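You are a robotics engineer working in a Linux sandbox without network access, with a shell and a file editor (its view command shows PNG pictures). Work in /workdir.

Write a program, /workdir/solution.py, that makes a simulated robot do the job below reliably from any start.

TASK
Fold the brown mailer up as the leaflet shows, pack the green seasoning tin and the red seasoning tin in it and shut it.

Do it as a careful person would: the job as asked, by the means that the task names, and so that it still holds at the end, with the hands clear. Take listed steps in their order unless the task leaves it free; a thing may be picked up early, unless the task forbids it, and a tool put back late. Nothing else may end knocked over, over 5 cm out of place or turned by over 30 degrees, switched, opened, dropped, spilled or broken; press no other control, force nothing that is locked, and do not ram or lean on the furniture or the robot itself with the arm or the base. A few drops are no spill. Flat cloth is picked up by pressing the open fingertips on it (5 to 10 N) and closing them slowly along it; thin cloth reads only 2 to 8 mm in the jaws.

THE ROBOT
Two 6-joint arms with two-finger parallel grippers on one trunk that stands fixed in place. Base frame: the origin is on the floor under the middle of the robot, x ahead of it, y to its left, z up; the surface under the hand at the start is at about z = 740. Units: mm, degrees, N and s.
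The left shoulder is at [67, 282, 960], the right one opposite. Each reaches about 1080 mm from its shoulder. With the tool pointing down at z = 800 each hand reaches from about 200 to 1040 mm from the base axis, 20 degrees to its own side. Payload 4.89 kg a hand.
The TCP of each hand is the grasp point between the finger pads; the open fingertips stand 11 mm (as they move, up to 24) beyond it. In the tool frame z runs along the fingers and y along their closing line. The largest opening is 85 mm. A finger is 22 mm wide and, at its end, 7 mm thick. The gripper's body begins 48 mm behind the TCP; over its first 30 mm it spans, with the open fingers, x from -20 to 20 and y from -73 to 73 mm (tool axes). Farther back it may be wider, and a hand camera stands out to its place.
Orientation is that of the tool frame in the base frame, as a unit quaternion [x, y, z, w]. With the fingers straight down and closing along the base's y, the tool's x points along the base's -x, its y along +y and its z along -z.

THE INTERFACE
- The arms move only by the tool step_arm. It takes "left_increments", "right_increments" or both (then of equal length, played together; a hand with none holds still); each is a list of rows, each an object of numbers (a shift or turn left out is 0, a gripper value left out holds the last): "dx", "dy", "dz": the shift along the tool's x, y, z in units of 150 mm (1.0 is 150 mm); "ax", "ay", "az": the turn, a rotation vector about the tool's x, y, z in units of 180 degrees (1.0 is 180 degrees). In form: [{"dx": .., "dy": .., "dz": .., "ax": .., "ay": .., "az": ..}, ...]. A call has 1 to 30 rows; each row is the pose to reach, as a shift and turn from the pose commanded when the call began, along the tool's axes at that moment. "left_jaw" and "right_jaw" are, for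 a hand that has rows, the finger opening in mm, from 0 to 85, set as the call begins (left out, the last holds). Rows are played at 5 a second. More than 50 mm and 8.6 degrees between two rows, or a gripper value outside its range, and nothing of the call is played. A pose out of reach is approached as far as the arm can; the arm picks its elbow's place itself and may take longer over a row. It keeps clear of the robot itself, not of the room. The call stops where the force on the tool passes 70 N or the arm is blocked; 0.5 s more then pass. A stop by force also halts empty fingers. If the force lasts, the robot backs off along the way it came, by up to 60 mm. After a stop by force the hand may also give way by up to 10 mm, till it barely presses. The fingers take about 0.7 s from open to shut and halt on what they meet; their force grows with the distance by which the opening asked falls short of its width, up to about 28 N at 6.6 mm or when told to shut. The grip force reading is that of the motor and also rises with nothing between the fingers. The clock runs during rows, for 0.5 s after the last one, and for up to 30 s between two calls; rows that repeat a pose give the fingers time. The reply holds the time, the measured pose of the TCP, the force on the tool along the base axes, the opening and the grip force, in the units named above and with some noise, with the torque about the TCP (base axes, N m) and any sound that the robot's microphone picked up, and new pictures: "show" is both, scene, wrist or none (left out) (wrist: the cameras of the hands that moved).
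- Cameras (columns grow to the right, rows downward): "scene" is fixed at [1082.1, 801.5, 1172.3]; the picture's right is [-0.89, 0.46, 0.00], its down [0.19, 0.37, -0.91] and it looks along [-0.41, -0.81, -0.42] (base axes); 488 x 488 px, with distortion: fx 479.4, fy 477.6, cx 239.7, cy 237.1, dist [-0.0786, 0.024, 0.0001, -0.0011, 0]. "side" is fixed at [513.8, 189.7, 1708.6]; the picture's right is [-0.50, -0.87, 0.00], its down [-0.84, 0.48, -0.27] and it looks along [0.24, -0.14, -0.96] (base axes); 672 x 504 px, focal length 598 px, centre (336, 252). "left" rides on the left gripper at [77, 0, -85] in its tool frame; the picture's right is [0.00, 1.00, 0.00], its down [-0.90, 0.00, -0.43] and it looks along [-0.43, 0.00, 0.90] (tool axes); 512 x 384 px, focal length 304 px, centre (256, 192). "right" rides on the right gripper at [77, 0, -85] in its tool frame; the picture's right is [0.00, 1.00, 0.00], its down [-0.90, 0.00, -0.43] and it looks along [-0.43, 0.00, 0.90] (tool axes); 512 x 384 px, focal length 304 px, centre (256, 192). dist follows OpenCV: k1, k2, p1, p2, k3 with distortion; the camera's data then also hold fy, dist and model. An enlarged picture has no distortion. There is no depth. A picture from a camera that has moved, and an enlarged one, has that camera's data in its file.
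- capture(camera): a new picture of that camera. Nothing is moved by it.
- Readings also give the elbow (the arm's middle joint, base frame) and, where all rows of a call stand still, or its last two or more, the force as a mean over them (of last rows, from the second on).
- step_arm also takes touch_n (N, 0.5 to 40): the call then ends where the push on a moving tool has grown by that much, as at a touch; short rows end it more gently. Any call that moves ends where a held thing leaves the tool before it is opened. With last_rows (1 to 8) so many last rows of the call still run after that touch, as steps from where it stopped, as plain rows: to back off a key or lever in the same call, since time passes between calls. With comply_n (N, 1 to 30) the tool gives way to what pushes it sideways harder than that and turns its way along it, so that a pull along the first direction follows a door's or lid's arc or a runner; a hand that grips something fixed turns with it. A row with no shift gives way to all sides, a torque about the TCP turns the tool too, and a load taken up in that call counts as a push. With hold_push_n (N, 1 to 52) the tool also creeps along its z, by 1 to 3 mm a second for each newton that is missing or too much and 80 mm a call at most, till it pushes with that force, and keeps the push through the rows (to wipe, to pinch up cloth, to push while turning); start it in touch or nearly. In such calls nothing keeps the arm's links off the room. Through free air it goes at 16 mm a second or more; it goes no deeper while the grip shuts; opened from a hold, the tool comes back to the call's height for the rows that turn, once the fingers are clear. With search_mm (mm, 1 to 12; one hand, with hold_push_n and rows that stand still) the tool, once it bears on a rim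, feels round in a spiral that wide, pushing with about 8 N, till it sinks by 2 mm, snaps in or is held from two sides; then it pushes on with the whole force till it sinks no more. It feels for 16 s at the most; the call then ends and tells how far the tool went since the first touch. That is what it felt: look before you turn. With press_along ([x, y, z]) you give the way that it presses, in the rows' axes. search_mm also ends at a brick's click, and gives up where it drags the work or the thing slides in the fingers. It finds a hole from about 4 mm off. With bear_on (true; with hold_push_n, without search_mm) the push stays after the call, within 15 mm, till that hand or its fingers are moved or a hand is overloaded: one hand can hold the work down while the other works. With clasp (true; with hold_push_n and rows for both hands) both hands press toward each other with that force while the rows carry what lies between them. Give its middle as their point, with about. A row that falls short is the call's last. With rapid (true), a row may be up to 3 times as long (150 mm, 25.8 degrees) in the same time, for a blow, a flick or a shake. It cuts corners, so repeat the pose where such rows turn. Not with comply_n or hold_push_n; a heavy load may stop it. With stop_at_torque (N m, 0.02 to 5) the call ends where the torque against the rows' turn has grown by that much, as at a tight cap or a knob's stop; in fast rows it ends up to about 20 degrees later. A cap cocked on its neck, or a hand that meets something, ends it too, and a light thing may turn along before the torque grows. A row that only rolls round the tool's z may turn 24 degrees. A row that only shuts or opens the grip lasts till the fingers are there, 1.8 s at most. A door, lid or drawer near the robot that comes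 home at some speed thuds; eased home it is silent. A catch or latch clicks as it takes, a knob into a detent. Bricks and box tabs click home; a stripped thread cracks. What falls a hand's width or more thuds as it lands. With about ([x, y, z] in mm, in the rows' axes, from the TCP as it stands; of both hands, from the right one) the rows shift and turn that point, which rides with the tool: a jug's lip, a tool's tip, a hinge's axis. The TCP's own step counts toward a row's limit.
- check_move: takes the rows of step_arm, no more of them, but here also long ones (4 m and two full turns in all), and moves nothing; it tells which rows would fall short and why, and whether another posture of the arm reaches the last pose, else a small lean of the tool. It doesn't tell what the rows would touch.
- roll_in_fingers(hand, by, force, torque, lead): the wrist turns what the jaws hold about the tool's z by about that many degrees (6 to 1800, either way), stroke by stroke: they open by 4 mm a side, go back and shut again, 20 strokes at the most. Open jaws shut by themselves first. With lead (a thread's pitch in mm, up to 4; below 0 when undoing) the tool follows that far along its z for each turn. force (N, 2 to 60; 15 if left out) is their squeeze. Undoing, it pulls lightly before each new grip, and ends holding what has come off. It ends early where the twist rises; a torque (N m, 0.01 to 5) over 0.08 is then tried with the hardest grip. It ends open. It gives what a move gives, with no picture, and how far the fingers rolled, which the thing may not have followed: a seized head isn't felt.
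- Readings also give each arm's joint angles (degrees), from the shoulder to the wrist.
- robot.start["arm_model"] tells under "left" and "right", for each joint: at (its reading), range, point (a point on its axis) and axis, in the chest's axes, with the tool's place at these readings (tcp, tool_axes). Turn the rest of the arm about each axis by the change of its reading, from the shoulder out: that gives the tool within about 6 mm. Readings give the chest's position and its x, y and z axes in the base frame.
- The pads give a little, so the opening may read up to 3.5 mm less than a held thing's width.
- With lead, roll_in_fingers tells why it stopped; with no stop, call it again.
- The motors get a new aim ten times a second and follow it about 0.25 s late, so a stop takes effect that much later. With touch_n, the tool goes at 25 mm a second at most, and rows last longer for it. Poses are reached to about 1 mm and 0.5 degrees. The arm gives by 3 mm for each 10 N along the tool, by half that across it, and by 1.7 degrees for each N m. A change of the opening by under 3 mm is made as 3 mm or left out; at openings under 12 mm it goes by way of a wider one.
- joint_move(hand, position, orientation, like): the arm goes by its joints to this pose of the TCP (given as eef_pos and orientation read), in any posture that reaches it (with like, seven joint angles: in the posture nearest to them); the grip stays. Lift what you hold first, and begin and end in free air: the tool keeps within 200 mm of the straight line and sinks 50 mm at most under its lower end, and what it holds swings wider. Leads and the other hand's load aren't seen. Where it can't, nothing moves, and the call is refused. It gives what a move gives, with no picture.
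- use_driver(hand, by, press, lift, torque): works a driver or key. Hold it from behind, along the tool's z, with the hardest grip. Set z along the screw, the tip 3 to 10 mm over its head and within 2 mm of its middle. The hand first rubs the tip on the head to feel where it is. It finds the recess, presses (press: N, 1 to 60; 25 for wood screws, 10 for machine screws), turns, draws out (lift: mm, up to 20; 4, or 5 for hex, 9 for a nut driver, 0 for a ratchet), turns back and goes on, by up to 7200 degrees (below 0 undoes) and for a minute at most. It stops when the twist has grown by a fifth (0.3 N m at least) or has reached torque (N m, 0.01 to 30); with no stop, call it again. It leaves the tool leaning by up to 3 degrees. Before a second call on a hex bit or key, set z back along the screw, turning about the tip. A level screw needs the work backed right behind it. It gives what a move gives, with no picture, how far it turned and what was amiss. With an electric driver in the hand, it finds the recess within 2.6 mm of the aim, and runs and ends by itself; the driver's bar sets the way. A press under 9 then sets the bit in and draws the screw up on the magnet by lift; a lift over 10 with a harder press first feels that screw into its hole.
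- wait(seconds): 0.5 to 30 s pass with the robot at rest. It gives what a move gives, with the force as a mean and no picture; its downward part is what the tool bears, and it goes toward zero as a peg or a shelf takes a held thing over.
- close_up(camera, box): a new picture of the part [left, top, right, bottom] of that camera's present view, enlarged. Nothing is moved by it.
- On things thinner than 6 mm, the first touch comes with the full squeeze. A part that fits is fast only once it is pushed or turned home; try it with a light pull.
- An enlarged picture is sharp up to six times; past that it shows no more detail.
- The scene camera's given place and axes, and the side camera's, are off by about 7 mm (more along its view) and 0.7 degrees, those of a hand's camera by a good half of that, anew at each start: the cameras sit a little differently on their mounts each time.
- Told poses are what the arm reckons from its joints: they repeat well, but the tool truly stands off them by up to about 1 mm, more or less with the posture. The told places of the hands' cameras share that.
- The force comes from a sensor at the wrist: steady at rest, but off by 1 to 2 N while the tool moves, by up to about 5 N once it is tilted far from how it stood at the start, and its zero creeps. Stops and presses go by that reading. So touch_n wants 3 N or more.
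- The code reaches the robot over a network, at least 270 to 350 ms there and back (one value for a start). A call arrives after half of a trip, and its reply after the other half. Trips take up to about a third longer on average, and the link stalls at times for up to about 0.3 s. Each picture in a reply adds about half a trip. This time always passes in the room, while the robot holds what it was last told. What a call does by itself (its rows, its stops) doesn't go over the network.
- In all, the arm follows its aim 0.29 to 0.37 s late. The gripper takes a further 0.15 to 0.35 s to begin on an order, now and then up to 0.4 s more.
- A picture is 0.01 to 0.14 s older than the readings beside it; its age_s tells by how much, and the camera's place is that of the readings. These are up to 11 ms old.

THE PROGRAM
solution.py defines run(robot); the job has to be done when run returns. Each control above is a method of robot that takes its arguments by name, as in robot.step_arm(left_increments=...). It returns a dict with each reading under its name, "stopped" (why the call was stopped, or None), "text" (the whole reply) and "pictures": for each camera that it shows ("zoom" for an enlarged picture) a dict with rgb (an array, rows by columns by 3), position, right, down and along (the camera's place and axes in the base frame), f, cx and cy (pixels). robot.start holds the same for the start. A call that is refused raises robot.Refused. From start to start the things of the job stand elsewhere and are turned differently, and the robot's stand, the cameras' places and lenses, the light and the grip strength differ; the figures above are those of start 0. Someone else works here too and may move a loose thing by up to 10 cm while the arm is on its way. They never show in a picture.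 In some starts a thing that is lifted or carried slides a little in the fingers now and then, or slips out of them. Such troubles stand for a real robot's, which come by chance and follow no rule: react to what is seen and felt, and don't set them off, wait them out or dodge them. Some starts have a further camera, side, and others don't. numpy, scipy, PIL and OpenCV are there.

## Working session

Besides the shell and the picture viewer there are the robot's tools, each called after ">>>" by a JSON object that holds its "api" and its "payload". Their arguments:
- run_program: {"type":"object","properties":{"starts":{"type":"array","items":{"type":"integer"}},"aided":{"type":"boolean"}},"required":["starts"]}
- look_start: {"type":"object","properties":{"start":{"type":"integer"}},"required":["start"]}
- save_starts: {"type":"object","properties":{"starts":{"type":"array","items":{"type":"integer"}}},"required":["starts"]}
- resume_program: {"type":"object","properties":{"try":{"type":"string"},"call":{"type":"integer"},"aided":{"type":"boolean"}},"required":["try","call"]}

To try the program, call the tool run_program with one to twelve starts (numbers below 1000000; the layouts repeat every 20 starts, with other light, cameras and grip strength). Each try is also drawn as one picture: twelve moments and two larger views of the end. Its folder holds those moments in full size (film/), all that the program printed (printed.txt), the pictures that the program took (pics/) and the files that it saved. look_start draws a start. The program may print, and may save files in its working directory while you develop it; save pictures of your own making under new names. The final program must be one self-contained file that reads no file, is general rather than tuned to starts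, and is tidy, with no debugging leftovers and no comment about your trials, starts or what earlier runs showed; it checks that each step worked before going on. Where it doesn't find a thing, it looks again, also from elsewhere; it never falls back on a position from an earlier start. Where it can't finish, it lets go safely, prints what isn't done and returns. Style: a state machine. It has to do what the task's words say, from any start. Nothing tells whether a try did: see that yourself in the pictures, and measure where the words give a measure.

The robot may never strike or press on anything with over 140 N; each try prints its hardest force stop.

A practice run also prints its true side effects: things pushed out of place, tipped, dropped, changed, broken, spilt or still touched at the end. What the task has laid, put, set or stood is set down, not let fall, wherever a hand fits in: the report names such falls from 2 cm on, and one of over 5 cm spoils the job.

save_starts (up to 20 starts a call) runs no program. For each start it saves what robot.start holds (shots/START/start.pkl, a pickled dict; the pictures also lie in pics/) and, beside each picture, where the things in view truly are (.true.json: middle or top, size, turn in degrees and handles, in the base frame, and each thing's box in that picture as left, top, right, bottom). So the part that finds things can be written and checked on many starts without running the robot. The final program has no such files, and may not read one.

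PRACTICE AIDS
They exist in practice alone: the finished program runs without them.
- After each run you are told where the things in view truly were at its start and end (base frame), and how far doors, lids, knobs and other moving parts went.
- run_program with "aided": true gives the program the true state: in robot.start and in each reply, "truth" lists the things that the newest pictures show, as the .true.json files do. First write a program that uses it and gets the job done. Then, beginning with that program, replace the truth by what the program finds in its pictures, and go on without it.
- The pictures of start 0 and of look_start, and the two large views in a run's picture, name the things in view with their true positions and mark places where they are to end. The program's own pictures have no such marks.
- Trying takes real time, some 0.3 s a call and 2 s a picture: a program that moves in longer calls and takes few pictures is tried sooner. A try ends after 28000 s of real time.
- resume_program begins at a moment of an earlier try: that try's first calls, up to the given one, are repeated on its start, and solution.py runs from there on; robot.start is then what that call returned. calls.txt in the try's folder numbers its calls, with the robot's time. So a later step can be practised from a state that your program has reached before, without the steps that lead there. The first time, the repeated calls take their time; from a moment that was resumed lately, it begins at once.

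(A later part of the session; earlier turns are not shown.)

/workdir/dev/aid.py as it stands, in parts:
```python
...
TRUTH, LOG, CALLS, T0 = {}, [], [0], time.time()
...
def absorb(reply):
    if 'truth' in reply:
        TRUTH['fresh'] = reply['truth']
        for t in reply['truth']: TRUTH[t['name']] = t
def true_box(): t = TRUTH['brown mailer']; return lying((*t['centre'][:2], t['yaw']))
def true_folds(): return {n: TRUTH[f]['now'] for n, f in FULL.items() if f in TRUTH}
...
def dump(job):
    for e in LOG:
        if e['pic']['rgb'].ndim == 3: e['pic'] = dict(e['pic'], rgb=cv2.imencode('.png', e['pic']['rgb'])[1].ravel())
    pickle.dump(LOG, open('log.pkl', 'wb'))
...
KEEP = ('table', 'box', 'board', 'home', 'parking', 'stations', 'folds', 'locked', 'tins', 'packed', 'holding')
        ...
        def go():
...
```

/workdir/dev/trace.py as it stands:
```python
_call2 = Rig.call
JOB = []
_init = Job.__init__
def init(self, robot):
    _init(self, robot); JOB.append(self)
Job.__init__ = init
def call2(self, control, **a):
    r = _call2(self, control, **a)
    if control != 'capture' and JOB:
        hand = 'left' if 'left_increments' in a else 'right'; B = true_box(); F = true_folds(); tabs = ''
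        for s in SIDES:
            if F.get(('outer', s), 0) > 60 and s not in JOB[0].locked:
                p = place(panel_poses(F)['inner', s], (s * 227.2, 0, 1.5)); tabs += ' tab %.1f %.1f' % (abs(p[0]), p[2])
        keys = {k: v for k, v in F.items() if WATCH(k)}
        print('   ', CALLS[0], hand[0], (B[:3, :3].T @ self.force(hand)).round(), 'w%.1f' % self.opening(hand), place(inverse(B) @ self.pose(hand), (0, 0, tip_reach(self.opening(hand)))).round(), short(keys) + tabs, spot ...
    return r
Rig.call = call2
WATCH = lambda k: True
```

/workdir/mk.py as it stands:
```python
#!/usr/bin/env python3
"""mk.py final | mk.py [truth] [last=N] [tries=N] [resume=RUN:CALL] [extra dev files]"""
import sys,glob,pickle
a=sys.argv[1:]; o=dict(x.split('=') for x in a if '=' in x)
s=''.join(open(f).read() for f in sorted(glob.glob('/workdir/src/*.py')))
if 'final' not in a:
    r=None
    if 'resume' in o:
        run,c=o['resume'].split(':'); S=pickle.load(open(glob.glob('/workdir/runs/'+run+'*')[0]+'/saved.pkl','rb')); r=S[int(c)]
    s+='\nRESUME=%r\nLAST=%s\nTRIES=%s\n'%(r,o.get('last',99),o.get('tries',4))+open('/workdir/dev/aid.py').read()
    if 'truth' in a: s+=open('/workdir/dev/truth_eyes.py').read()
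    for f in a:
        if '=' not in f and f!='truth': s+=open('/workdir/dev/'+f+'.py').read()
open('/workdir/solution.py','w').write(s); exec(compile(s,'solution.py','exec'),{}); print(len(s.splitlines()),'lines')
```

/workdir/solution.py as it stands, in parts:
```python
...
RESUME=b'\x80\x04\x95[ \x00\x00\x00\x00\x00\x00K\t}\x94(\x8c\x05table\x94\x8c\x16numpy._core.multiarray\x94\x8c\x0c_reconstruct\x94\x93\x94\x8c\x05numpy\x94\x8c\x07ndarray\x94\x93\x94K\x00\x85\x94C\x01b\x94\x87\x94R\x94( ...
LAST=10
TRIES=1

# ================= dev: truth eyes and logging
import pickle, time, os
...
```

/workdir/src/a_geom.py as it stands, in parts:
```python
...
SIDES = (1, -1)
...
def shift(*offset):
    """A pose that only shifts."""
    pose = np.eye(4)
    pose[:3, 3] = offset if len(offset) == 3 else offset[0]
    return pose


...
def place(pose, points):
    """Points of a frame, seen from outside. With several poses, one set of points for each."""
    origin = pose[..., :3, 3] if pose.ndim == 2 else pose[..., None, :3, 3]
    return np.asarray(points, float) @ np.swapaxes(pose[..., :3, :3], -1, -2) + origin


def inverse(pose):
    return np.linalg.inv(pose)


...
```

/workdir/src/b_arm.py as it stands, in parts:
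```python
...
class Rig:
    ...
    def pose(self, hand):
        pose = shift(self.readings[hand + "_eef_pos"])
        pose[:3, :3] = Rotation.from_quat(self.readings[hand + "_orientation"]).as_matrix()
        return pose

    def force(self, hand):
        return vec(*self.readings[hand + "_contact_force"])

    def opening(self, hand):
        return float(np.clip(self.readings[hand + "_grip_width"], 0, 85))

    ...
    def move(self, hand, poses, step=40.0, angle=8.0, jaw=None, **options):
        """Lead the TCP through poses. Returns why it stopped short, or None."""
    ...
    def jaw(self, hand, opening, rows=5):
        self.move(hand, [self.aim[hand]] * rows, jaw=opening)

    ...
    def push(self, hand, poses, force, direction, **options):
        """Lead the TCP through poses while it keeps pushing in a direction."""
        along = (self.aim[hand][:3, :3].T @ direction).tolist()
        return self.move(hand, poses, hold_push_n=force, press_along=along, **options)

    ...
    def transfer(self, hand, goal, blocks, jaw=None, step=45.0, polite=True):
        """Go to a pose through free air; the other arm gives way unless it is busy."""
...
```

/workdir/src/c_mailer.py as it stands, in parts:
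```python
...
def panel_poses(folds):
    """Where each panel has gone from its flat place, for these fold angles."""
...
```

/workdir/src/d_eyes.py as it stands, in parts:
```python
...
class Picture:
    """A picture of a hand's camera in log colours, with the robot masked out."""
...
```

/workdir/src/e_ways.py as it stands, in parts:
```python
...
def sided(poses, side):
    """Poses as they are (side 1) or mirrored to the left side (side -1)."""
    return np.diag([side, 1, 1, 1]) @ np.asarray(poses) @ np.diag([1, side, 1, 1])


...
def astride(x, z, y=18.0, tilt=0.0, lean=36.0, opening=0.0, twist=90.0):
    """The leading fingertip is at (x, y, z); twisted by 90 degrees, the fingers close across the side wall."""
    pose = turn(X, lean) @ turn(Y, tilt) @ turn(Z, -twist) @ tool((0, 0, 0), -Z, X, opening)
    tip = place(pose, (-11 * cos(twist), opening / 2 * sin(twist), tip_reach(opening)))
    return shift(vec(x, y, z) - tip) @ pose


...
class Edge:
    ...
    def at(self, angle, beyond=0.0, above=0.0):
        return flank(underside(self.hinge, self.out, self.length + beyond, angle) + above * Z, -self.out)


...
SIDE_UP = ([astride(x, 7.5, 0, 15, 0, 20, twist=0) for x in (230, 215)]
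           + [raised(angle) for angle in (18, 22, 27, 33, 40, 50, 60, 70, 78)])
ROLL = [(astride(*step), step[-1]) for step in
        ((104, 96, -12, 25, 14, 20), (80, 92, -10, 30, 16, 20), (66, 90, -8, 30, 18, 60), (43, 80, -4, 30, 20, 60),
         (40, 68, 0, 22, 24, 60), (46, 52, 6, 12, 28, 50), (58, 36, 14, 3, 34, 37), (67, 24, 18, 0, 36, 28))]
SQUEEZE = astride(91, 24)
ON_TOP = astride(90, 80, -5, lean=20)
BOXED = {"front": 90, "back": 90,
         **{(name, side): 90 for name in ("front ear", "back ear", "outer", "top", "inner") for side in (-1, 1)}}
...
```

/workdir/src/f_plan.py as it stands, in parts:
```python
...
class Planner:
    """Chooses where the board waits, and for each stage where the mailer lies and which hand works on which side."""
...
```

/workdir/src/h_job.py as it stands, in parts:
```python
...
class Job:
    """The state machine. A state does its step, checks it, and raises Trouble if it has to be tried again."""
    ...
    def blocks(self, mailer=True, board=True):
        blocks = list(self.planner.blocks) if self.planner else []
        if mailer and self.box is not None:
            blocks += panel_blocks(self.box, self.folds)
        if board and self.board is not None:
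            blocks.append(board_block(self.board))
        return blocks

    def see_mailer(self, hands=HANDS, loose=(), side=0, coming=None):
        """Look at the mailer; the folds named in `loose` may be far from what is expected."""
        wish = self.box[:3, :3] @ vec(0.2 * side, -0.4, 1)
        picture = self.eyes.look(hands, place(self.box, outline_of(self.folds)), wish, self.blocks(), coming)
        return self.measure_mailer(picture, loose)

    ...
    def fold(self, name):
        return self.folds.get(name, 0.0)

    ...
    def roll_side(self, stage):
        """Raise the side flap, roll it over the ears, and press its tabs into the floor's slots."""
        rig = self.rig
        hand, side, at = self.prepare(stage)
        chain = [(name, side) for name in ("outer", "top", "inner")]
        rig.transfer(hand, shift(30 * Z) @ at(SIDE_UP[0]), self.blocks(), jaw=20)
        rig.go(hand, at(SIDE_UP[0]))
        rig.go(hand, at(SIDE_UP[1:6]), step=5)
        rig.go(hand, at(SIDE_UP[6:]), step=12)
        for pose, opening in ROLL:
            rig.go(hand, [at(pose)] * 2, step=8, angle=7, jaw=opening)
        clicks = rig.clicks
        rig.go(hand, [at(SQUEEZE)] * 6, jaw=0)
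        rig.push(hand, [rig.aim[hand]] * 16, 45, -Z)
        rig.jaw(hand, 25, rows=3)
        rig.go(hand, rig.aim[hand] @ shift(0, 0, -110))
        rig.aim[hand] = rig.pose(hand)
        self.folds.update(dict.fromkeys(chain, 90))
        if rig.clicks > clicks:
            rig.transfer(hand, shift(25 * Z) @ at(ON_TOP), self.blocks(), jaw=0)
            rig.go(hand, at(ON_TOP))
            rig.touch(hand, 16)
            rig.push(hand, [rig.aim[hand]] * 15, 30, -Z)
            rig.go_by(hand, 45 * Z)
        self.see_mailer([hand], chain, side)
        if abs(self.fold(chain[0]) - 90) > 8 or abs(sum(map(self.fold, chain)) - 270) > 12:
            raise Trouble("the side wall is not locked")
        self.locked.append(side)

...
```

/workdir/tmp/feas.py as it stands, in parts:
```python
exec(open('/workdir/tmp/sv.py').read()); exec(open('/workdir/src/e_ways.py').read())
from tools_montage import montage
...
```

View /workdir/runs/060_start8/film.png

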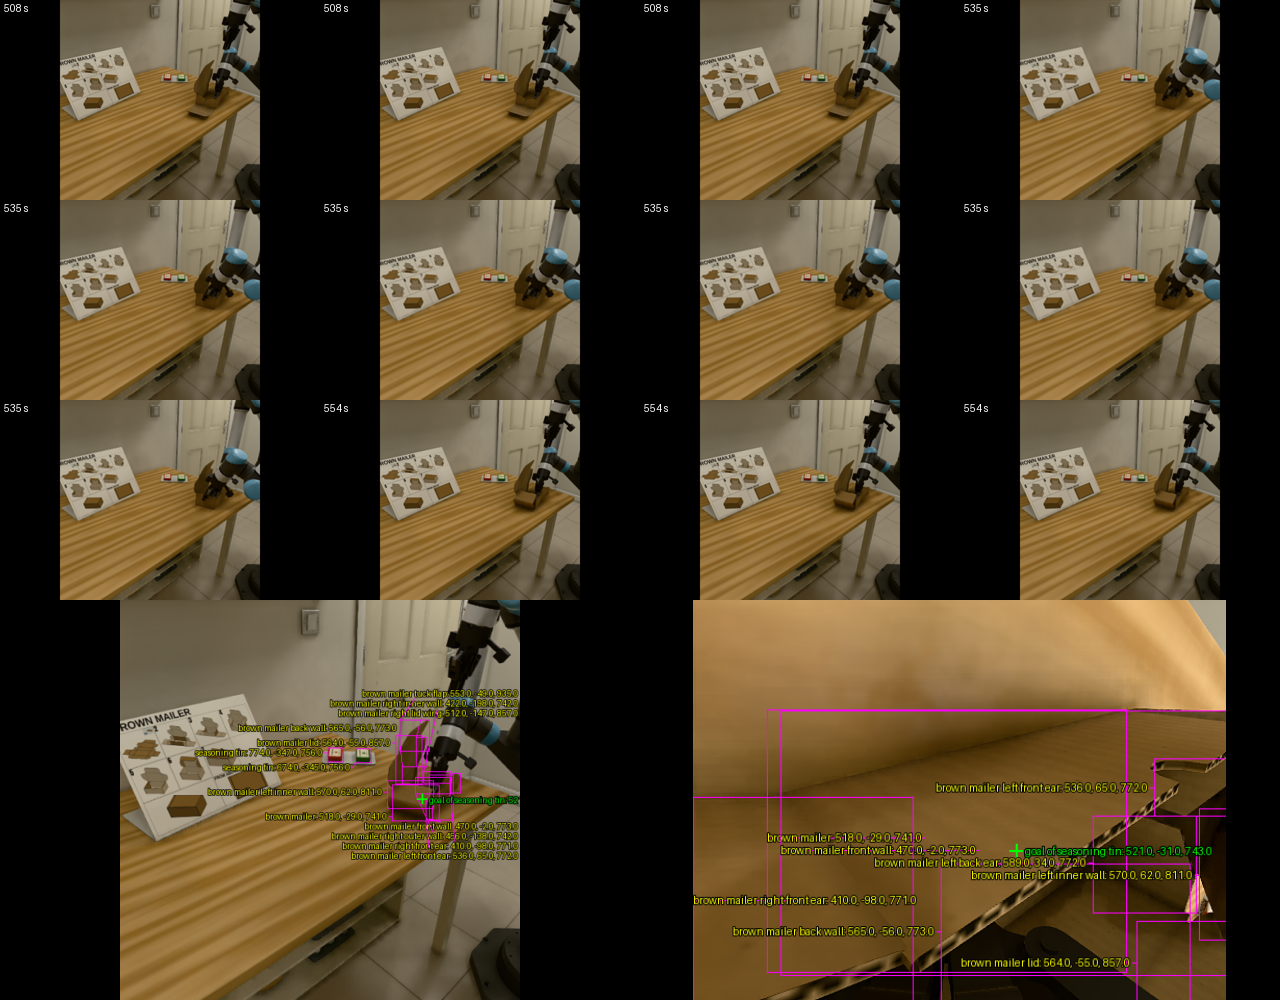

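```bash
cd /workdir
cat > dev/exp.py <<'E'
def run(robot):
    absorb(robot.start); job = Job(robot); first, d = pickle.loads(RESUME)
    for k in KEEP: setattr(job, k, d[k])
    job.eyes.__dict__.update(d['eyes']); job.planner = Planner(job.rig.arms, job.table, d['leaflet']); job.rig.aim = d['aim']; TRUTH.update(d['truth'])
    if job.holding: job.rig.busy.add(job.holding[1])
    try: experiment(job, job.rig)
    finally: dump(job)
def tell(rig, hand, label=''):
    B = true_box(); F = true_folds(); out = ''
    for s in SIDES:
        if F.get(('outer', s), 0) > 60: p = place(panel_poses(F)['inner', s], (s * 227.2, 0, 1.5)); out += ' o%.0f t%.0f i%.0f tab %.1f %.1f' % (F['outer', s], F['top', s], F['inner', s], abs(p[0]), p[2])
    print(label, B[:3, :3].T @ rig.force(hand), 'w%.1f g%.0f' % (rig.opening(hand), rig.readings[hand + '_grasp_force']), place(inverse(B) @ rig.pose(hand), (0, 0, 24.2)), out, 'clicks', rig.clicks)
E
cat > dev/e1.py <<'E'
def experiment(job, rig):
    hand, side = 'left', -1; at = lambda p: job.box @ sided(p, side)
    rig.aim[hand] = at(ROLL[-1][0])
    rig.go(hand, [at(SQUEEZE)] * 6, jaw=0); tell(rig, hand, 'shut')
    for k in range(9):
        stop = rig.move(hand, [shift(-3 * Z) @ rig.aim[hand]] * 3); tell(rig, hand, stop or k)
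        if stop or rig.force(hand)[2] > 62: break
E
./mk.py truth resume=058:186 exp e1
```

```text
1791 lines
```

>>> {"api": "resume_program", "payload": {"try": "060_start8", "call": 199, "aided": true}}

```text
start 8: the program ran to its end; ended at 554 s after 10 calls; force stops 0; side effects: tin board was pushed out of place; gift box is still touched; gift box left side is still touched; gift box left inner is still touched; picture: runs/061_start8/film.png
truly, at the start (base frame, mm): brown mailer middle [781.0, 228.0, 741.0], turned -159.0 degrees; seasoning tin middle [590.0, -76.0, 756.0], turned -92.0 degrees; brown mailer inside top [782.0, 224.0, 743.0], turned -159.0 degrees; seasoning tin middle [690.0, -79.0, 756.0], turned -92.0 degrees; brown mailer right front ear middle [645.0, 267.0, 741.0], turned to -0.0 degrees (shut 90.0, open 0.0); prep board middle [640.0, -77.0, 743.0], turned -92.0 degrees; brown mailer front wall middle [751.0, 308.0, 741.0], turned to 0.0 degrees (shut 90.0, open 0.0); brown mailer right wall top middle [631.0, 172.0, 741.0], turned to 0.0 degrees (shut 90.0, open 0.0); brown mailer right outer wall middle [664.0, 184.0, 741.0], turned to -0.0 degrees (shut 90.0, open 0.0); brown mailer right inner wall middle [599.0, 160.0, 741.0], turned to 0.0 degrees (shut 90.0, open 0.0); brown mailer right lid wing middle [742.0, 32.0, 741.0], turned to 0.0 degrees (shut 90.0, open 0.0); brown mailer left front ear middle [858.0, 347.0, 741.0], turned to -0.0 degrees (shut 90.0, open 0.0); brown mailer right back ear middle [704.0, 109.0, 741.0], turned to 0.0 degrees (shut 90.0, open 0.0); brown mailer tuck flap middle [869.0, -5.0, 741.0], turned to -0.0 degrees (shut 90.0, open 0.0); brown mailer back wall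 middle [811.0, 148.0, 741.0], turned to -0.0 degrees (shut 90.0, open 0.0); brown mailer left outer wall middle [898.0, 272.0, 741.0], turned to -0.0 degrees (shut 90.0, open 0.0)
truly, at the end (base frame, mm): brown mailer middle [518.0, -30.0, 741.0], turned -120.0 degrees; seasoning tin middle [674.0, -345.0, 756.0], turned -91.0 degrees; brown mailer inside top [522.0, -32.0, 743.0], turned -120.0 degrees; seasoning tin middle [774.0, -347.0, 756.0], turned -91.0 degrees; brown mailer left inner wall middle [562.0, 46.0, 776.0], turned to 114.6 degrees (shut 90.0, open 0.0); brown mailer left outer wall middle [565.0, 51.0, 773.0], turned to 90.2 degrees (shut 90.0, open 0.0); brown mailer left wall top middle [563.0, 48.0, 806.0], turned to 65.3 degrees (shut 90.0, open 0.0); brown mailer left back ear middle [589.0, 33.0, 772.0], turned to 89.7 degrees (shut 90.0, open 0.0); brown mailer left front ear middle [536.0, 64.0, 772.0], turned to 89.7 degrees (shut 90.0, open 0.0); brown mailer front wall middle [471.0, -2.0, 773.0], turned to 89.0 degrees (shut 90.0, open 0.0); brown mailer right outer wall middle [456.0, -138.0, 742.0], turned to 0.0 degrees (shut 90.0, open 0.0); brown mailer right front ear middle [410.0, -98.0, 772.0], turned to -13.0 degrees (shut 90.0, open 0.0); brown mailer back wall middle [565.0, -57.0, 773.0], turned to 89.6 degrees (shut 90.0, open 0.0); brown mailer left lid wing middle [616.0, 35.0, 857.0], turned to 0.3 degrees (shut 90.0, open 0.0); brown mailer right back ear middle [514.0, -158.0, 772.0], turned to -14.8 degrees (shut 90.0, open 0.0); brown mailer right wall top middle [438.0, -168.0, 742.0], turned to 0.0 degrees (shut 90.0, open 0.0)
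truly, parts that move: brown mailer right front ear turns from 90 (shut) to 0 (open) degrees: -0 at the start, -13 to -0 on the way, -13 at the end; brown mailer front wall turns from 90 (shut) to 0 (open) degrees: 0 at the start, 0 to 89 on the way, 89 at the end; brown mailer right wall top turns from 90 (shut) to 0 (open) degrees: 0 at the start, 0 to 0 on the way, 0 at the end; brown mailer right outer wall turns from 90 (shut) to 0 (open) degrees: -0 at the start, -0 to -0 on the way, 0 at the end; brown mailer right inner wall turns from 90 (shut) to 0 (open) degrees: 0 at the start, 0 to 0 on the way, -0 at the end; brown mailer right lid wing turns from 90 (shut) to 0 (open) degrees: 0 at the start, 0 to 0 on the way, 0 at the end; brown mailer left front ear turns from 90 (shut) to 0 (open) degrees: -0 at the start, -0 to 90.1 on the way, 89.7 at the end; brown mailer right back ear turns from 90 (shut) to 0 (open) degrees: 0 at the start, -14.8 to 0 on the way, -14.8 at the end
shut [4.9 1.5 0.2] w9.1 g38 [-90.6  18.2  22.2]  o90 t57 i123 tab 86.8 4.2 clicks 0
0 [ 3.6 -0.   1.6] w9.1 g38 [-90.6  18.2  22.1]  o90 t58 i122 tab 86.8 4.1 clicks 0
1 [3.7 0.4 8.7] w9.1 g38 [-90.5  18.2  22.1]  o90 t58 i121 tab 86.9 4.1 clicks 0
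2 [ 3.6 -0.6 15.6] w9.1 g38 [-90.6  18.3  22.1]  o90 t59 i121 tab 86.8 4.0 clicks 0
3 [ 3.6 -1.2 21.9] w9.1 g39 [-90.6  18.4  21.9]  o90 t60 i120 tab 86.9 4.0 clicks 0
4 [ 3.8 -2.9 29. ] w9.1 g38 [-90.6  18.4  21.9]  o90 t60 i120 tab 86.9 3.9 clicks 0
5 [ 4.1 -4.  35.2] w9.1 g38 [-90.4  18.2  21.7]  o90 t60 i119 tab 86.9 3.9 clicks 0
6 [ 3.7 -4.6 42.2] w9.1 g38 [-90.4  18.4  21.5]  o90 t61 i118 tab 86.8 3.8 clicks 0
7 [ 3.8 -5.8 46.3] w9.1 g37 [-90.4  18.4  21.4]  o90 t62 i118 tab 86.8 3.7 clicks 0
8 [ 3.2 -6.  51.9] w9.1 g38 [-90.5  18.7  21. ]  o90 t65 i115 tab 86.9 3.4 clicks 0
```

```bash
cd /workdir && cat > dev/e1.py <<'E'
def experiment(job, rig):
    hand, side = 'left', -1; at = lambda p: job.box @ sided(p, side)
    rig.aim[hand] = at(ROLL[-1][0]); tell(rig, hand, 'start')
    rig.go(hand, [at(astride(91, 24, 28, lean=44))] * 6, jaw=8.5); tell(rig, hand, 'shut')
    for k in range(12):
        stop = rig.move(hand, [shift(-3 * Z) @ rig.aim[hand]] * 3); tell(rig, hand, stop or k)
        if stop or rig.force(hand)[2] > 55: break
    rig.jaw(hand, 16); tell(rig, hand, 'open')
E
./mk.py truth resume=058:186 exp e1; grep -o "grasp_force[^,]*" -r runs/050*/calls.txt | head -3
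```

```text
1792 lines
```

>>> {"api": "resume_program", "payload": {"try": "060_start8", "call": 199, "aided": true}}

```text
start 8: the program ran to its end; ended at 558 s after 11 calls; force stops 0; side effects: tin board was pushed out of place; gift box is still touched; gift box left roll is still touched; picture: runs/062_start8/film.png
truly, at the start (base frame, mm): brown mailer middle [781.0, 228.0, 741.0], turned -159.0 degrees; seasoning tin middle [590.0, -76.0, 756.0], turned -92.0 degrees; brown mailer inside top [782.0, 224.0, 743.0], turned -159.0 degrees; seasoning tin middle [690.0, -79.0, 756.0], turned -92.0 degrees; brown mailer right front ear middle [645.0, 267.0, 741.0], turned to -0.0 degrees (shut 90.0, open 0.0); prep board middle [640.0, -77.0, 743.0], turned -92.0 degrees; brown mailer front wall middle [751.0, 308.0, 741.0], turned to 0.0 degrees (shut 90.0, open 0.0); brown mailer right wall top middle [631.0, 172.0, 741.0], turned to 0.0 degrees (shut 90.0, open 0.0); brown mailer right outer wall middle [664.0, 184.0, 741.0], turned to -0.0 degrees (shut 90.0, open 0.0); brown mailer right inner wall middle [599.0, 160.0, 741.0], turned to 0.0 degrees (shut 90.0, open 0.0); brown mailer right lid wing middle [742.0, 32.0, 741.0], turned to 0.0 degrees (shut 90.0, open 0.0); brown mailer left front ear middle [858.0, 347.0, 741.0], turned to -0.0 degrees (shut 90.0, open 0.0); brown mailer right back ear middle [704.0, 109.0, 741.0], turned to 0.0 degrees (shut 90.0, open 0.0); brown mailer tuck flap middle [869.0, -5.0, 741.0], turned to -0.0 degrees (shut 90.0, open 0.0); brown mailer back wall middle [811.0, 148.0, 741.0], turned to -0.0 degrees (shut 90.0, open 0.0); brown mailer left outer wall middle [898.0, 272.0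, 741.0], turned to -0.0 degrees (shut 90.0, open 0.0)
truly, at the end (base frame, mm): brown mailer middle [518.0, -30.0, 741.0], turned -120.0 degrees; seasoning tin middle [674.0, -345.0, 756.0], turned -91.0 degrees; brown mailer inside top [522.0, -32.0, 743.0], turned -120.0 degrees; seasoning tin middle [774.0, -347.0, 756.0], turned -91.0 degrees; brown mailer left inner wall middle [562.0, 45.0, 773.0], turned to 86.2 degrees (shut 90.0, open 0.0); brown mailer left outer wall middle [565.0, 51.0, 773.0], turned to 89.6 degrees (shut 90.0, open 0.0); brown mailer left back ear middle [590.0, 33.0, 772.0], turned to 89.5 degrees (shut 90.0, open 0.0); brown mailer left wall top middle [564.0, 48.0, 804.0], turned to 93.1 degrees (shut 90.0, open 0.0); brown mailer left front ear middle [537.0, 64.0, 772.0], turned to 89.5 degrees (shut 90.0, open 0.0); brown mailer front wall middle [471.0, -2.0, 773.0], turned to 88.9 degrees (shut 90.0, open 0.0); brown mailer right outer wall middle [456.0, -138.0, 742.0], turned to 0.0 degrees (shut 90.0, open 0.0); brown mailer right front ear middle [410.0, -98.0, 772.0], turned to -13.0 degrees (shut 90.0, open 0.0); brown mailer back wall middle [565.0, -57.0, 773.0], turned to 89.5 degrees (shut 90.0, open 0.0); brown mailer left lid wing middle [616.0, 35.0, 857.0], turned to 0.3 degrees (shut 90.0, open 0.0); brown mailer right lid wing middle [511.0, -147.0, 857.0], turned to 0.0 degrees (shut 90.0, open 0.0); brown mailer lid middle [564.0, -56.0, 857.0], turned to 2.7 degrees (shut 90.0, open 0.0)
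truly, parts that move: brown mailer right front ear turns from 90 (shut) to 0 (open) degrees: -0 at the start, -13 to -0 on the way, -13 at the end; brown mailer front wall turns from 90 (shut) to 0 (open) degrees: 0 at the start, 0 to 88.9 on the way, 88.9 at the end; brown mailer right wall top turns from 90 (shut) to 0 (open) degrees: 0 at the start, 0 to 0 on the way, 0 at the end; brown mailer right outer wall turns from 90 (shut) to 0 (open) degrees: -0 at the start, -0 to -0 on the way, 0 at the end; brown mailer right inner wall turns from 90 (shut) to 0 (open) degrees: 0 at the start, 0 to 0 on the way, 0 at the end; brown mailer right lid wing turns from 90 (shut) to 0 (open) degrees: 0 at the start, 0 to 0 on the way, 0 at the end; brown mailer left front ear turns from 90 (shut) to 0 (open) degrees: -0 at the start, -0 to 90 on the way, 89.5 at the end; brown mailer right back ear turns from 90 (shut) to 0 (open) degrees: 0 at the start, -14.8 to 0 on the way, -14.8 at the end
start [1.7 0.5 2.5] w27.6 g1 [-81.2  18.3  24.9]  clicks 0
shut [ 7.  -3.1  3.5] w11.3 g9 [-89.5  26.2  24.9]  o90 t53 i123 tab 84.2 4.7 clicks 0
0 [ 7.3 -3.2 10.4] w10.3 g6 [-90.1  26.4  24.7]  o90 t57 i121 tab 85.3 4.3 clicks 0
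1 [ 7.3 -2.9 16.4] w10.1 g5 [-90.   26.3  24.4]  o90 t59 i120 tab 86.0 4.0 clicks 0
2 [ 5.8 -5.8 21.8] w9.6 g4 [-90.4  26.3  23.4]  o90 t63 i116 tab 86.5 3.6 clicks 0
3 [ 5.5 -5.4 24.2] w9.6 g6 [-90.5  26.2  21.6]  o90 t80 i100 tab 86.4 1.7 clicks 2
4 [ 5.6 -4.7 30.9] w9.6 g4 [-90.6  26.4  20.9]  o90 t83 i97 tab 86.8 1.3 clicks 2
5 [ 6. -5. 36.] w9.6 g4 [-90.6  26.4  20.4]  o90 t87 i93 tab 86.8 0.9 clicks 2
6 [ 6.  -4.3 42.7] w9.6 g4 [-90.4  26.2  19.7]  o90 t92 i89 tab 86.8 0.3 clicks 2
7 [ 6.3 -4.2 48.4] w9.6 g5 [-90.5  26.   19.2]  o90 t94 i86 tab 86.9 0.0 clicks 2
8 [ 5.9 -3.2 56.3] w9.6 g4 [-90.5  25.6  18.7]  o90 t95 i86 tab 86.9 -0.0 clicks 2
open [3.8 0.9 1.2] w16.3 g0 [-90.5  25.5  19.3]  o90 t93 i86 tab 85.6 0.2 clicks 2
```

```bash
cd /workdir
python3 - <<'E'
s=open('src/e_ways.py').read()
s=s.replace("(40, 68, 0, 22, 24, 60), (46, 52, 6, 12, 28, 50), (58, 36, 14, 3, 34, 37), (67, 24, 18, 0, 36, 28))]","(40, 68, 0, 22, 25, 60), (46, 52, 8, 12, 31, 50), (58, 37, 18, 3, 38, 37), (67, 27, 26, 0, 44, 28))]")
s=s.replace("SQUEEZE = astride(91, 24)\nON_TOP = astride(90, 80, -5, lean=20)\n","SQUEEZE = astride(91, 27, 26, lean=44)\n")
open('src/e_ways.py','w').write(s)
s=open('src/h_job.py').read()
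a=s.index("        rig.transfer(hand, shift(30 * Z) @ at(SIDE_UP[0])"); b=s.index("        self.see_mailer([hand], chain, side)")
s=s[:a]+'''        if self.fold(chain[0]) < 30:
            rig.transfer(hand, shift(30 * Z) @ at(SIDE_UP[0]), self.blocks(), jaw=20)
            rig.go(hand, at(SIDE_UP[0]))
            rig.go(hand, at(SIDE_UP[1:6]), step=5)
            rig.go(hand, at(SIDE_UP[6:]), step=12)
            steps = ROLL
        else:
            rig.transfer(hand, at(shift(70, 0, 50) @ ROLL[3][0]), self.blocks(), jaw=ROLL[3][1])
            rig.go(hand, at(shift(70, 0, 8) @ ROLL[3][0]))
            steps = ROLL[3:]
        for pose, opening in steps:
            rig.go(hand, [at(pose)] * 2, step=8, angle=7, jaw=opening)
        clicks = rig.clicks
        rig.go(hand, [at(SQUEEZE)] * 6, jaw=7)
        rig.push(hand, [rig.aim[hand]] * 16, 48, -Z)
        rig.push(hand, [rig.aim[hand]] * 12, 30, -Z, jaw=20)
        rig.go(hand, rig.aim[hand] @ shift(0, 0, -110))
        rig.aim[hand] = rig.pose(hand)
        self.folds.update(zip(chain, (90, 92, 88) if rig.clicks > clicks else (50, 33, 70)))
'''+s[b:]
open('src/h_job.py','w').write(s)
s=open('dev/trace.py').read()
s=s.replace("WATCH = lambda k: True","WATCH = lambda k: k not in SHOWN or abs(SHOWN[k] - true_folds()[k]) > 1.5\nSHOWN = {}").replace("        print('   ', CALLS","        SHOWN.update(keys)\n        print('   ', CALLS")
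s=s.replace("        print('   ', CALLS[0]","        print(file=TRACE, *('   ', CALLS[0]").replace("or '')\n    return r","or '')); TRACE.flush()\n    return r")+"\nTRACE = open('trace.txt', 'w')\n"
open('dev/trace.py','w').write(s)
E
./mk.py truth tries=1 resume=058:186 trace; cat dev/trace.py | tail -12
```

```text
1793 lines
        for s in SIDES:
            if F.get(('outer', s), 0) > 60 and s not in JOB[0].locked:
                p = place(panel_poses(F)['inner', s], (s * 227.2, 0, 1.5)); tabs += ' tab %.1f %.1f' % (abs(p[0]), p[2])
        keys = {k: v for k, v in F.items() if WATCH(k)}
        SHOWN.update(keys)
        print(file=TRACE, *('   ', CALLS[0], hand[0], (B[:3, :3].T @ self.force(hand)).round(), 'w%.1f' % self.opening(hand), place(inverse(B) @ self.pose(hand), (0, 0, tip_reach(self.opening(hand)))).round(), short(keys) + tabs, spot_of(B).round(), [l for l in r['text'].splitlines() if l.startswith('heard')] or '')); TRACE.flush()
    return r
Rig.call = call2
WATCH = lambda k: k not in SHOWN or abs(SHOWN[k] - true_folds()[k]) > 1.5
SHOWN = {}

TRACE = open('trace.txt', 'w')
```

>>> {"api": "resume_program", "payload": {"try": "058_start8", "call": 186, "aided": true}}

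```text
start 8: the program ran to its end; ended at 1103 s after 220 calls; force stops 0; side effects: none; picture: runs/063_start8/film.png
truly, at the start (base frame, mm): brown mailer middle [781.0, 228.0, 741.0], turned -159.0 degrees; seasoning tin middle [590.0, -76.0, 756.0], turned -92.0 degrees; brown mailer inside top [782.0, 224.0, 743.0], turned -159.0 degrees; seasoning tin middle [690.0, -79.0, 756.0], turned -92.0 degrees; brown mailer right front ear middle [645.0, 267.0, 741.0], turned to -0.0 degrees (shut 90.0, open 0.0); prep board middle [640.0, -77.0, 743.0], turned -92.0 degrees; brown mailer front wall middle [751.0, 308.0, 741.0], turned to 0.0 degrees (shut 90.0, open 0.0); brown mailer right wall top middle [631.0, 172.0, 741.0], turned to 0.0 degrees (shut 90.0, open 0.0); brown mailer right outer wall middle [664.0, 184.0, 741.0], turned to -0.0 degrees (shut 90.0, open 0.0); brown mailer right inner wall middle [599.0, 160.0, 741.0], turned to 0.0 degrees (shut 90.0, open 0.0); brown mailer right lid wing middle [742.0, 32.0, 741.0], turned to 0.0 degrees (shut 90.0, open 0.0); brown mailer left front ear middle [858.0, 347.0, 741.0], turned to -0.0 degrees (shut 90.0, open 0.0); brown mailer right back ear middle [704.0, 109.0, 741.0], turned to 0.0 degrees (shut 90.0, open 0.0); brown mailer tuck flap middle [869.0, -5.0, 741.0], turned to -0.0 degrees (shut 90.0, open 0.0); brown mailer back wall middle [811.0, 148.0, 741.0], turned to -0.0 degrees (shut 90.0, open 0.0); brown mailer left outer wall middle [898.0, 272.0, 741.0], turned to -0.0 degrees (shut 90.0, open 0.0)
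truly, at the end (base frame, mm): brown mailer lid middle [665.0, 153.0, 803.0], turned to 90.1 degrees (shut 90.0, open 0.0); brown mailer left wall top middle [690.0, 240.0, 804.0], turned to 93.1 degrees (shut 90.0, open 0.0); brown mailer tuck flap middle [615.0, 167.0, 774.0], turned to 89.5 degrees (shut 90.0, open 0.0); brown mailer front wall middle [612.0, 168.0, 773.0], turned to 89.2 degrees (shut 90.0, open 0.0); brown mailer right wall top middle [640.0, 66.0, 804.0], turned to 93.7 degrees (shut 90.0, open 0.0); brown mailer left lid wing middle [687.0, 230.0, 780.0], turned to 95.7 degrees (shut 90.0, open 0.0); brown mailer back wall middle [716.0, 138.0, 773.0], turned to 91.1 degrees (shut 90.0, open 0.0); brown mailer right lid wing middle [643.0, 76.0, 780.0], turned to 93.8 degrees (shut 90.0, open 0.0); brown mailer left inner wall middle [689.0, 236.0, 773.0], turned to 86.2 degrees (shut 90.0, open 0.0); brown mailer left front ear middle [660.0, 248.0, 772.0], turned to 89.5 degrees (shut 90.0, open 0.0); brown mailer left outer wall middle [691.0, 243.0, 773.0], turned to 89.6 degrees (shut 90.0, open 0.0); brown mailer right inner wall middle [641.0, 70.0, 773.0], turned to 85.7 degrees (shut 90.0, open 0.0); brown mailer right outer wall middle [639.0, 63.0, 773.0], turned to 89.6 degrees (shut 90.0, open 0.0); prep board middle [637.0, -82.0, 743.0], turned -92.0 degrees
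truly, parts that move: brown mailer right front ear turns from 90 (shut) to 0 (open) degrees: -0 at the start, -13 to 164.7 on the way, 90 at the end; brown mailer front wall turns from 90 (shut) to 0 (open) degrees: 0 at the start, 0 to 89.7 on the way, 89.2 at the end; brown mailer right wall top turns from 90 (shut) to 0 (open) degrees: 0 at the start, 0 to 98.8 on the way, 93.7 at the end; brown mailer right outer wall turns from 90 (shut) to 0 (open) degrees: -0 at the start, -0 to 90.6 on the way, 89.6 at the end; brown mailer right inner wall turns from 90 (shut) to 0 (open) degrees: 0 at the start, 0 to 107.6 on the way, 85.7 at the end; brown mailer right lid wing turns from 90 (shut) to 0 (open) degrees: 0 at the start, -0.1 to 162.5 on the way, 93.8 at the end; brown mailer left front ear turns from 90 (shut) to 0 (open) degrees: -0 at the start, -0 to 90.1 on the way, 89.5 at the end; brown mailer right back ear turns from 90 (shut) to 0 (open) degrees: 0 at the start, -14.8 to 164.3 on the way, 90 at the end
  #186-205 72s [ 518.  -29. -119.] fr=89 ba=90 li=3 tu=20 fe-=90 be-=90 o-=90 t-=93 fe+=-13 be+=-15 i-=86
done: roll the first side over
  #205-227 187s [ 675.  150. -105.] fr=89 ba=90 li=3 tu=20 fe-=90 be-=90 o-=90 t-=94 fe+=-13 be+=98 i-=86
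done: fold the second back ear in
  #227-235 251s [ 675.  150. -105.] fr=89 ba=90 li=3 tu=20 fe-=90 be-=90 o-=90 t-=94 fe+=98 be+=98 i-=86
done: fold the second front ear in
  #235-246 319s [ 675.  150. -105.] fr=89 ba=90 li=3 tu=20 fe-=90 be-=90 o-=90 t-=94 fe+=98 be+=98 t+=13 i+=9 i-=86
done: crease the second side
  #246-267 455s [ 669.  151. -105.] fr=89 ba=90 li=2 tu=20 fe-=90 be-=90 o-=90 t-=94 fe+=90 be+=90 o+=90 t+=93 i+=86 i-=86
done: roll the second side over
  #267-274 551s [ 667.  151. -105.] fr=90 ba=89 tu=20 fe-=90 be-=90 o-=90 t-=94 fe+=90 be+=90 o+=90 t+=93 i+=86 w+=95 i-=86
done: fold one wing in
  #274-295 673s [ 665.  153. -107.] fr=90 ba=89 tu=20 fe-=90 be-=90 o-=90 t-=93 fe+=90 be+=90 o+=90 t+=95 i+=86 w+=94 i-=86 w-=97
done: fold the other wing in
  #295-305 769s [ 665.  154. -107.] fr=90 ba=89 li=-21 tu=70 fe-=90 be-=90 o-=90 t-=93 fe+=90 be+=90 o+=90 t+=95 i+=86 w+=94 i-=86 w-=96
done: fold the tuck flap
  #305-334 850s [ 664.  153. -106.] fr=90 ba=90 li=-21 tu=70 fe-=90 be-=90 o-=90 t-=93 fe+=90 be+=90 o+=90 t+=94 i+=86 w+=94 i-=86 w-=96
done: pack the green tin
  #334-359 917s [ 665.  153. -106.] fr=90 ba=90 li=-21 tu=70 fe-=90 be-=90 o-=90 t-=93 fe+=90 be+=90 o+=90 t+=94 i+=86 w+=94 i-=86 w-=96
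done: pack the red tin
  #359-388 1036s [ 665.  153. -106.] fr=89 ba=91 li=90 tu=90 fe-=90 be-=90 o-=90 t-=93 fe+=90 be+=90 o+=90 t+=94 i+=86 w+=94 i-=86 w-=96
done: shut the lid
  #388-406 1069s [ 665.  153. -106.] fr=89 ba=91 li=90 tu=90 fe-=90 be-=90 o-=90 t-=93 fe+=90 be+=90 o+=90 t+=94 i+=86 w+=94 i-=86 w-=96
done: put the board back
```

View /workdir/runs/063_start8/film.png

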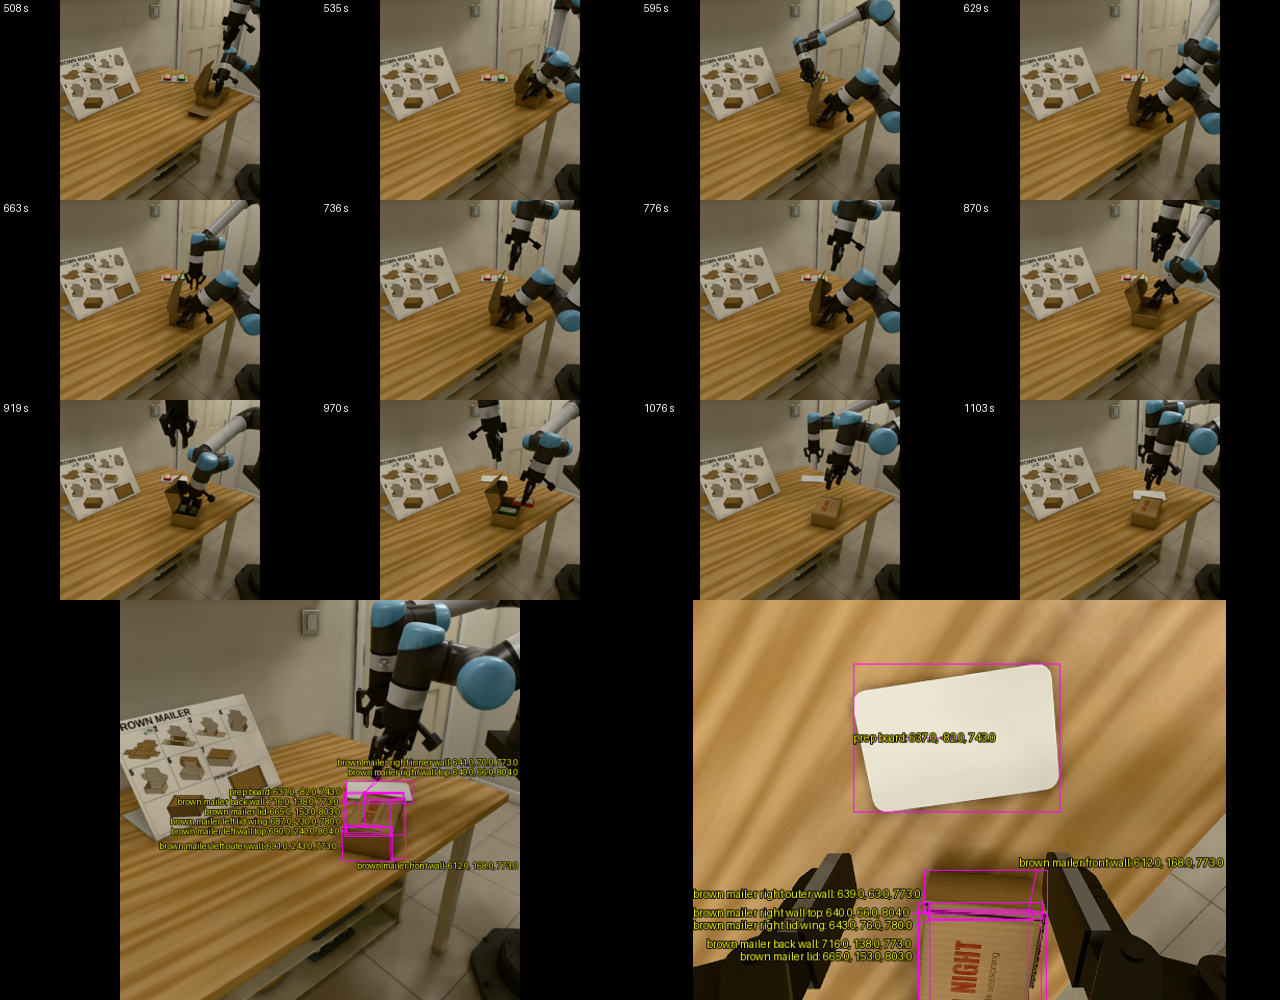

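```bash
cd /workdir; cp -r src tmp/src_063; cut -c1-150 runs/063_start8/trace.txt | awk '$1>=196 && $1<=204 || $1>=246 && $1<=267 || $1>=316 && $1<=333 || $1>=366 && $1<=388'
```

```text
    196 l [-0.  1.  3.] w60.0 [-68.   5.  58.] t-=35 i-=62 tab 25.4 62.1 [ 518.  -30. -120.] 
    197 l [1. 1. 3.] w50.4 [-70.  11.  48.] i-=84 tab 32.9 39.9 [ 518.  -30. -120.] 
    198 l [1. 1. 3.] w37.7 [-77.  19.  37.] t-=32 i-=109 tab 49.5 21.0 [ 518.  -30. -120.] 
    199 l [ 1. -2.  7.] w26.4 [-82.  26.  29.] t-=31 i-=126 tab 64.6 11.4 [ 518.  -30. -120.] 
    200 l [4. 0. 0.] w10.8 [-90.  26.  25.] t-=53 i-=124 tab 84.8 4.6 [ 518.  -30. -120.] 
    201 l [ 7. -2. 48.] w9.6 [-91.  26.  20.] be-=90 t-=94 i-=87 tab 87.0 0.1 [ 518.  -30. -120.] ['heard: click, click']
    202 l [ 6. -1. 31.] w19.9 [-91.  25.  19.]  tab 86.9 -0.0 [ 518.  -30. -120.] 
    203 l [2. 2. 0.] w19.9 [-91. -47.  87.]  tab 85.7 0.1 [ 517.  -29. -119.] 
    204 l [1. 0. 1.] w19.9 [ 46. -34. 303.]  tab 85.7 0.1 [ 518.  -29. -119.] 
    247 r [0. 0. 1.] w19.9 [239.   3.  35.]  [ 672.  150. -105.] 
    248 r [0. 0. 0.] w19.9 [239.   4.   5.]  [ 671.  150. -105.] 
    249 r [ 1.  1. -0.] w19.9 [196.  -0.  37.] o+=13 t+=26 i+=17 [ 671.  150. -105.] 
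    250 r [1. 1. 1.] w19.9 [121.  -9.  90.] o+=68 t+=24 i+=16 tab 97.6 127.5 [ 671.  151. -105.] 
    251 r [1. 1. 1.] w19.9 [113.  -7.  93.] o+=77 t+=20 i+=13 tab 84.5 129.7 [ 671.  151. -105.] 
    252 r [1. 1. 1.] w19.9 [88. -5. 88.] o+=91 t+=23 tab 50.5 121.3 [ 671.  151. -105.] 
    253 r [1. 3. 2.] w60.0 [91. -0. 77.] t+=34 i+=22 tab 35.6 105.9 [ 671.  151. -105.] 
    254 r [1. 0. 2.] w60.0 [68.  5. 67.] t+=57 tab 23.9 79.6 [ 671.  151. -105.] 
    255 r [-1.  2.  2.] w60.0 [67. 10. 58.] t+=73 tab 22.5 61.3 [ 670.  151. -105.] 
    256 r [-1.  1.  2.] w50.4 [70. 14. 47.] t+=93 tab 27.9 37.7 [ 671.  151. -105.] 
    257 r [-0.  2.  3.] w35.3 [76. 22. 37.] fe+=94 be+=95 t+=99 i+=43 tab 46.5 13.4 [ 671.  151. -105.] 
    258 r [5. 4. 2.] w29.5 [79. 27. 30.] i+=55 tab 57.7 6.0 [ 671.  151. -105.] 
    259 r [3. 1. 6.] w29.3 [80. 29. 30.]  tab 58.4 5.6 [ 671.  151. -105.] 
    260 r [ 2. -2.  9.] w9.6 [90. 29. 31.] fe+=90 be+=90 t+=73 i+=108 tab 86.9 2.6 [ 671.  151. -105.] 
    261 r [ 8.  6. 46.] w10.1 [89. 29. 19.] t+=95 i+=86 tab 86.9 -0.0 [ 671.  151. -105.] ['heard: click, click']
    262 r [ 3. -5. 32.] w20.4 [88. 29. 19.]  tab 86.9 -0.0 [ 671.  151. -105.] 
    263 r [-1.  2.  1.] w20.4 [ 88. -45.  85.] t+=93 tab 85.6 0.2 [ 669.  151. -105.] 
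    264 r [-0.  2.  0.] w20.4 [ 17.  -3. 242.]  tab 85.6 0.2 [ 669.  151. -105.] 
    265 r [-0.  1.  1.] w20.4 [ 17.  -1. 242.]  tab 85.6 0.2 [ 669.  151. -105.] 
    316 r [0. 0. 0.] w75.6 [477. 148.  81.]  [ 663.  153. -106.] 
    318 r [0. 1. 0.] w75.6 [477. 148.  21.]  [ 663.  153. -106.] 
    319 r [0. 1. 2.] w54.0 [478. 149.  16.]  [ 663.  153. -106.] 
    320 r [0. 1. 0.] w54.0 [479. 148.  55.]  [ 663.  153. -106.] 
    321 r [-0.  1. -0.] w54.0 [ 52. -34. 195.]  [ 663.  153. -106.] 
    322 r [-0.  1. -0.] w54.0 [ -2. -67.  98.]  [ 663.  153. -106.] 
    323 r [-0.  1. -0.] w54.0 [ -3. -65.  97.]  [ 663.  153. -106.] 
    324 l [-0. -0.  1.] w40.1 [-84.  37. 356.]  [ 663.  153. -106.] 
    327 r [-1.  1.  0.] w54.0 [35.  9. 23.]  [ 664.  153. -106.] 
    328 r [-1.  1.  1.] w54.0 [35.  9. 23.]  [ 664.  153. -106.] 
    329 r [-1.  0.  0.] w61.2 [35.  7. 25.]  [ 664.  153. -106.] 
    330 r [-1.  1.  0.] w61.2 [  1. -69. 109.]  [ 664.  153. -106.] 
    331 l [-1.  0.  1.] w40.1 [-189. -340.  349.]  [ 664.  153. -106.] 
    332 l [-1.  0.  1.] w40.1 [-191. -339.  349.]  [ 664.  153. -106.] 
    333 r [-1.  1.  0.] w61.2 [ -6. -35. 299.]  [ 664.  153. -106.] 
    366 r [1. 1. 1.] w49.9 [97. -5. 63.]  [ 665.  153. -106.] 
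    367 r [ 2. -3. 29.] w52.1 [96. -4. 63.]  [ 665.  153. -106.] 
    369 l [-1. -1.  1.] w85.0 [-20.  76. 199.]  [ 665.  153. -106.] 
    370 l [-1. -1.  1.] w85.0 [-19.  76. 198.]  [ 665.  153. -106.] 
    371 l [-2. -1.  2.] w85.0 [-19.  61. 155.]  [ 665.  153. -106.] 
    372 l [-1.  3.  1.] w85.0 [-20. -39. 139.] ba=91 li=37 [ 665.  153. -106.] 
    373 l [-2. -0.  3.] w44.4 [-20. -17. 134.]  [ 664.  153. -106.] 
    374 l [0. 0. 2.] w44.4 [-20. -22. 123.] li=40 tu=84 [ 665.  153. -106.] 
    375 l [ 1. -1.  3.] w44.4 [-20. -20. 113.] li=45 tu=101 [ 665.  153. -106.] 
    376 l [ 1. -1.  3.] w44.4 [-20. -16. 103.] li=47 tu=116 [ 665.  153. -106.] 
    377 l [ 2. -1.  5.] w45.1 [-20. -21.  94.] li=53 tu=113 [ 665.  153. -106.] 
    378 l [2. 1. 4.] w45.6 [-20. -26.  86.] li=61 tu=108 [ 665.  153. -106.] 
    379 l [1. 3. 2.] w70.3 [-21. -47.  85.] li=64 tu=105 [ 665.  153. -106.] 
    380 l [1. 1. 2.] w70.3 [-20. -60.  88.] li=72 tu=103 [ 665.  153. -106.] 
    381 l [-0. -1.  3.] w70.1 [-21. -62.  77.] li=80 tu=98 [ 665.  153. -106.] 
    382 l [-0.  1.  3.] w70.3 [-21. -63.  70.] li=85 tu=94 [ 665.  153. -106.] 
    383 l [-1. -1.  4.] w70.3 [-20. -63.  66.] li=88 tu=92 [ 665.  153. -106.] 
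    384 l [-1.  1.  4.] w70.3 [-20. -63.  64.] li=90 tu=90 [ 665.  153. -106.] 
    385 r [ 1. -3. 29.] w52.1 [96. -4. 63.]  [ 665.  153. -106.] 
    386 l [-0. -0.  0.] w70.1 [-21. -63. 143.]  [ 665.  153. -106.] 
    387 l [1. 0. 0.] w70.1 [ -8. -17. 170.]  [ 665.  153. -106.] 
```

```bash
cd /workdir && cat > tmp/lg.py <<'E'
import pickle,glob,sys,os
import numpy as np, cv2
_s=''.join(open(f).read() for f in sorted(glob.glob('/workdir/src/*.py')))
exec(compile(_s,'src','exec'),globals())
np.set_printoptions(precision=1, suppress=True, linewidth=200)
def load(*runs):
    L=[]
    for r in runs:
        for d in sorted(glob.glob('/workdir/runs/'+r+'*')):
            if not os.path.exists(d+'/log.pkl'): continue
            for e in pickle.load(open(d+'/log.pkl','rb')):
                e['run']=os.path.basename(d); L.append(e)
    return L
def rgb(e): return cv2.imdecode(e['pic']['rgb'],cv2.IMREAD_COLOR)
def pic(e):
    p=Picture(e['hand'],dict(e['pic'],rgb=rgb(e)),e['pose'],e['balls']); p.colours=p.logs-e['grey']; return p
def sheet(ims,cols,path='/workdir/tmp/m.png',scale=1.0):
    ims=[cv2.resize(i,None,fx=scale,fy=scale,interpolation=cv2.INTER_AREA) for i in ims]
    while len(ims)%cols: ims.append(np.zeros_like(ims[0]))
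    cv2.imwrite(path,np.vstack([np.hstack(ims[k:k+cols]) for k in range(0,len(ims),cols)])[...,::-1])
def label(im,t): im=im.copy(); cv2.putText(im,t,(4,22),0,0.8,(255,255,0),2); return im
E
python3 - <<'E'
exec(open('tmp/lg.py').read())
L=load('058','063'); M=[e for e in L if e['what']=='mailer']; print(len(L),len(M))
sheet([label(rgb(e),'%d %s'%(e['call'],e['hand'][0])) for e in M],7,scale=0.5)
E
```

```text
61 43
```

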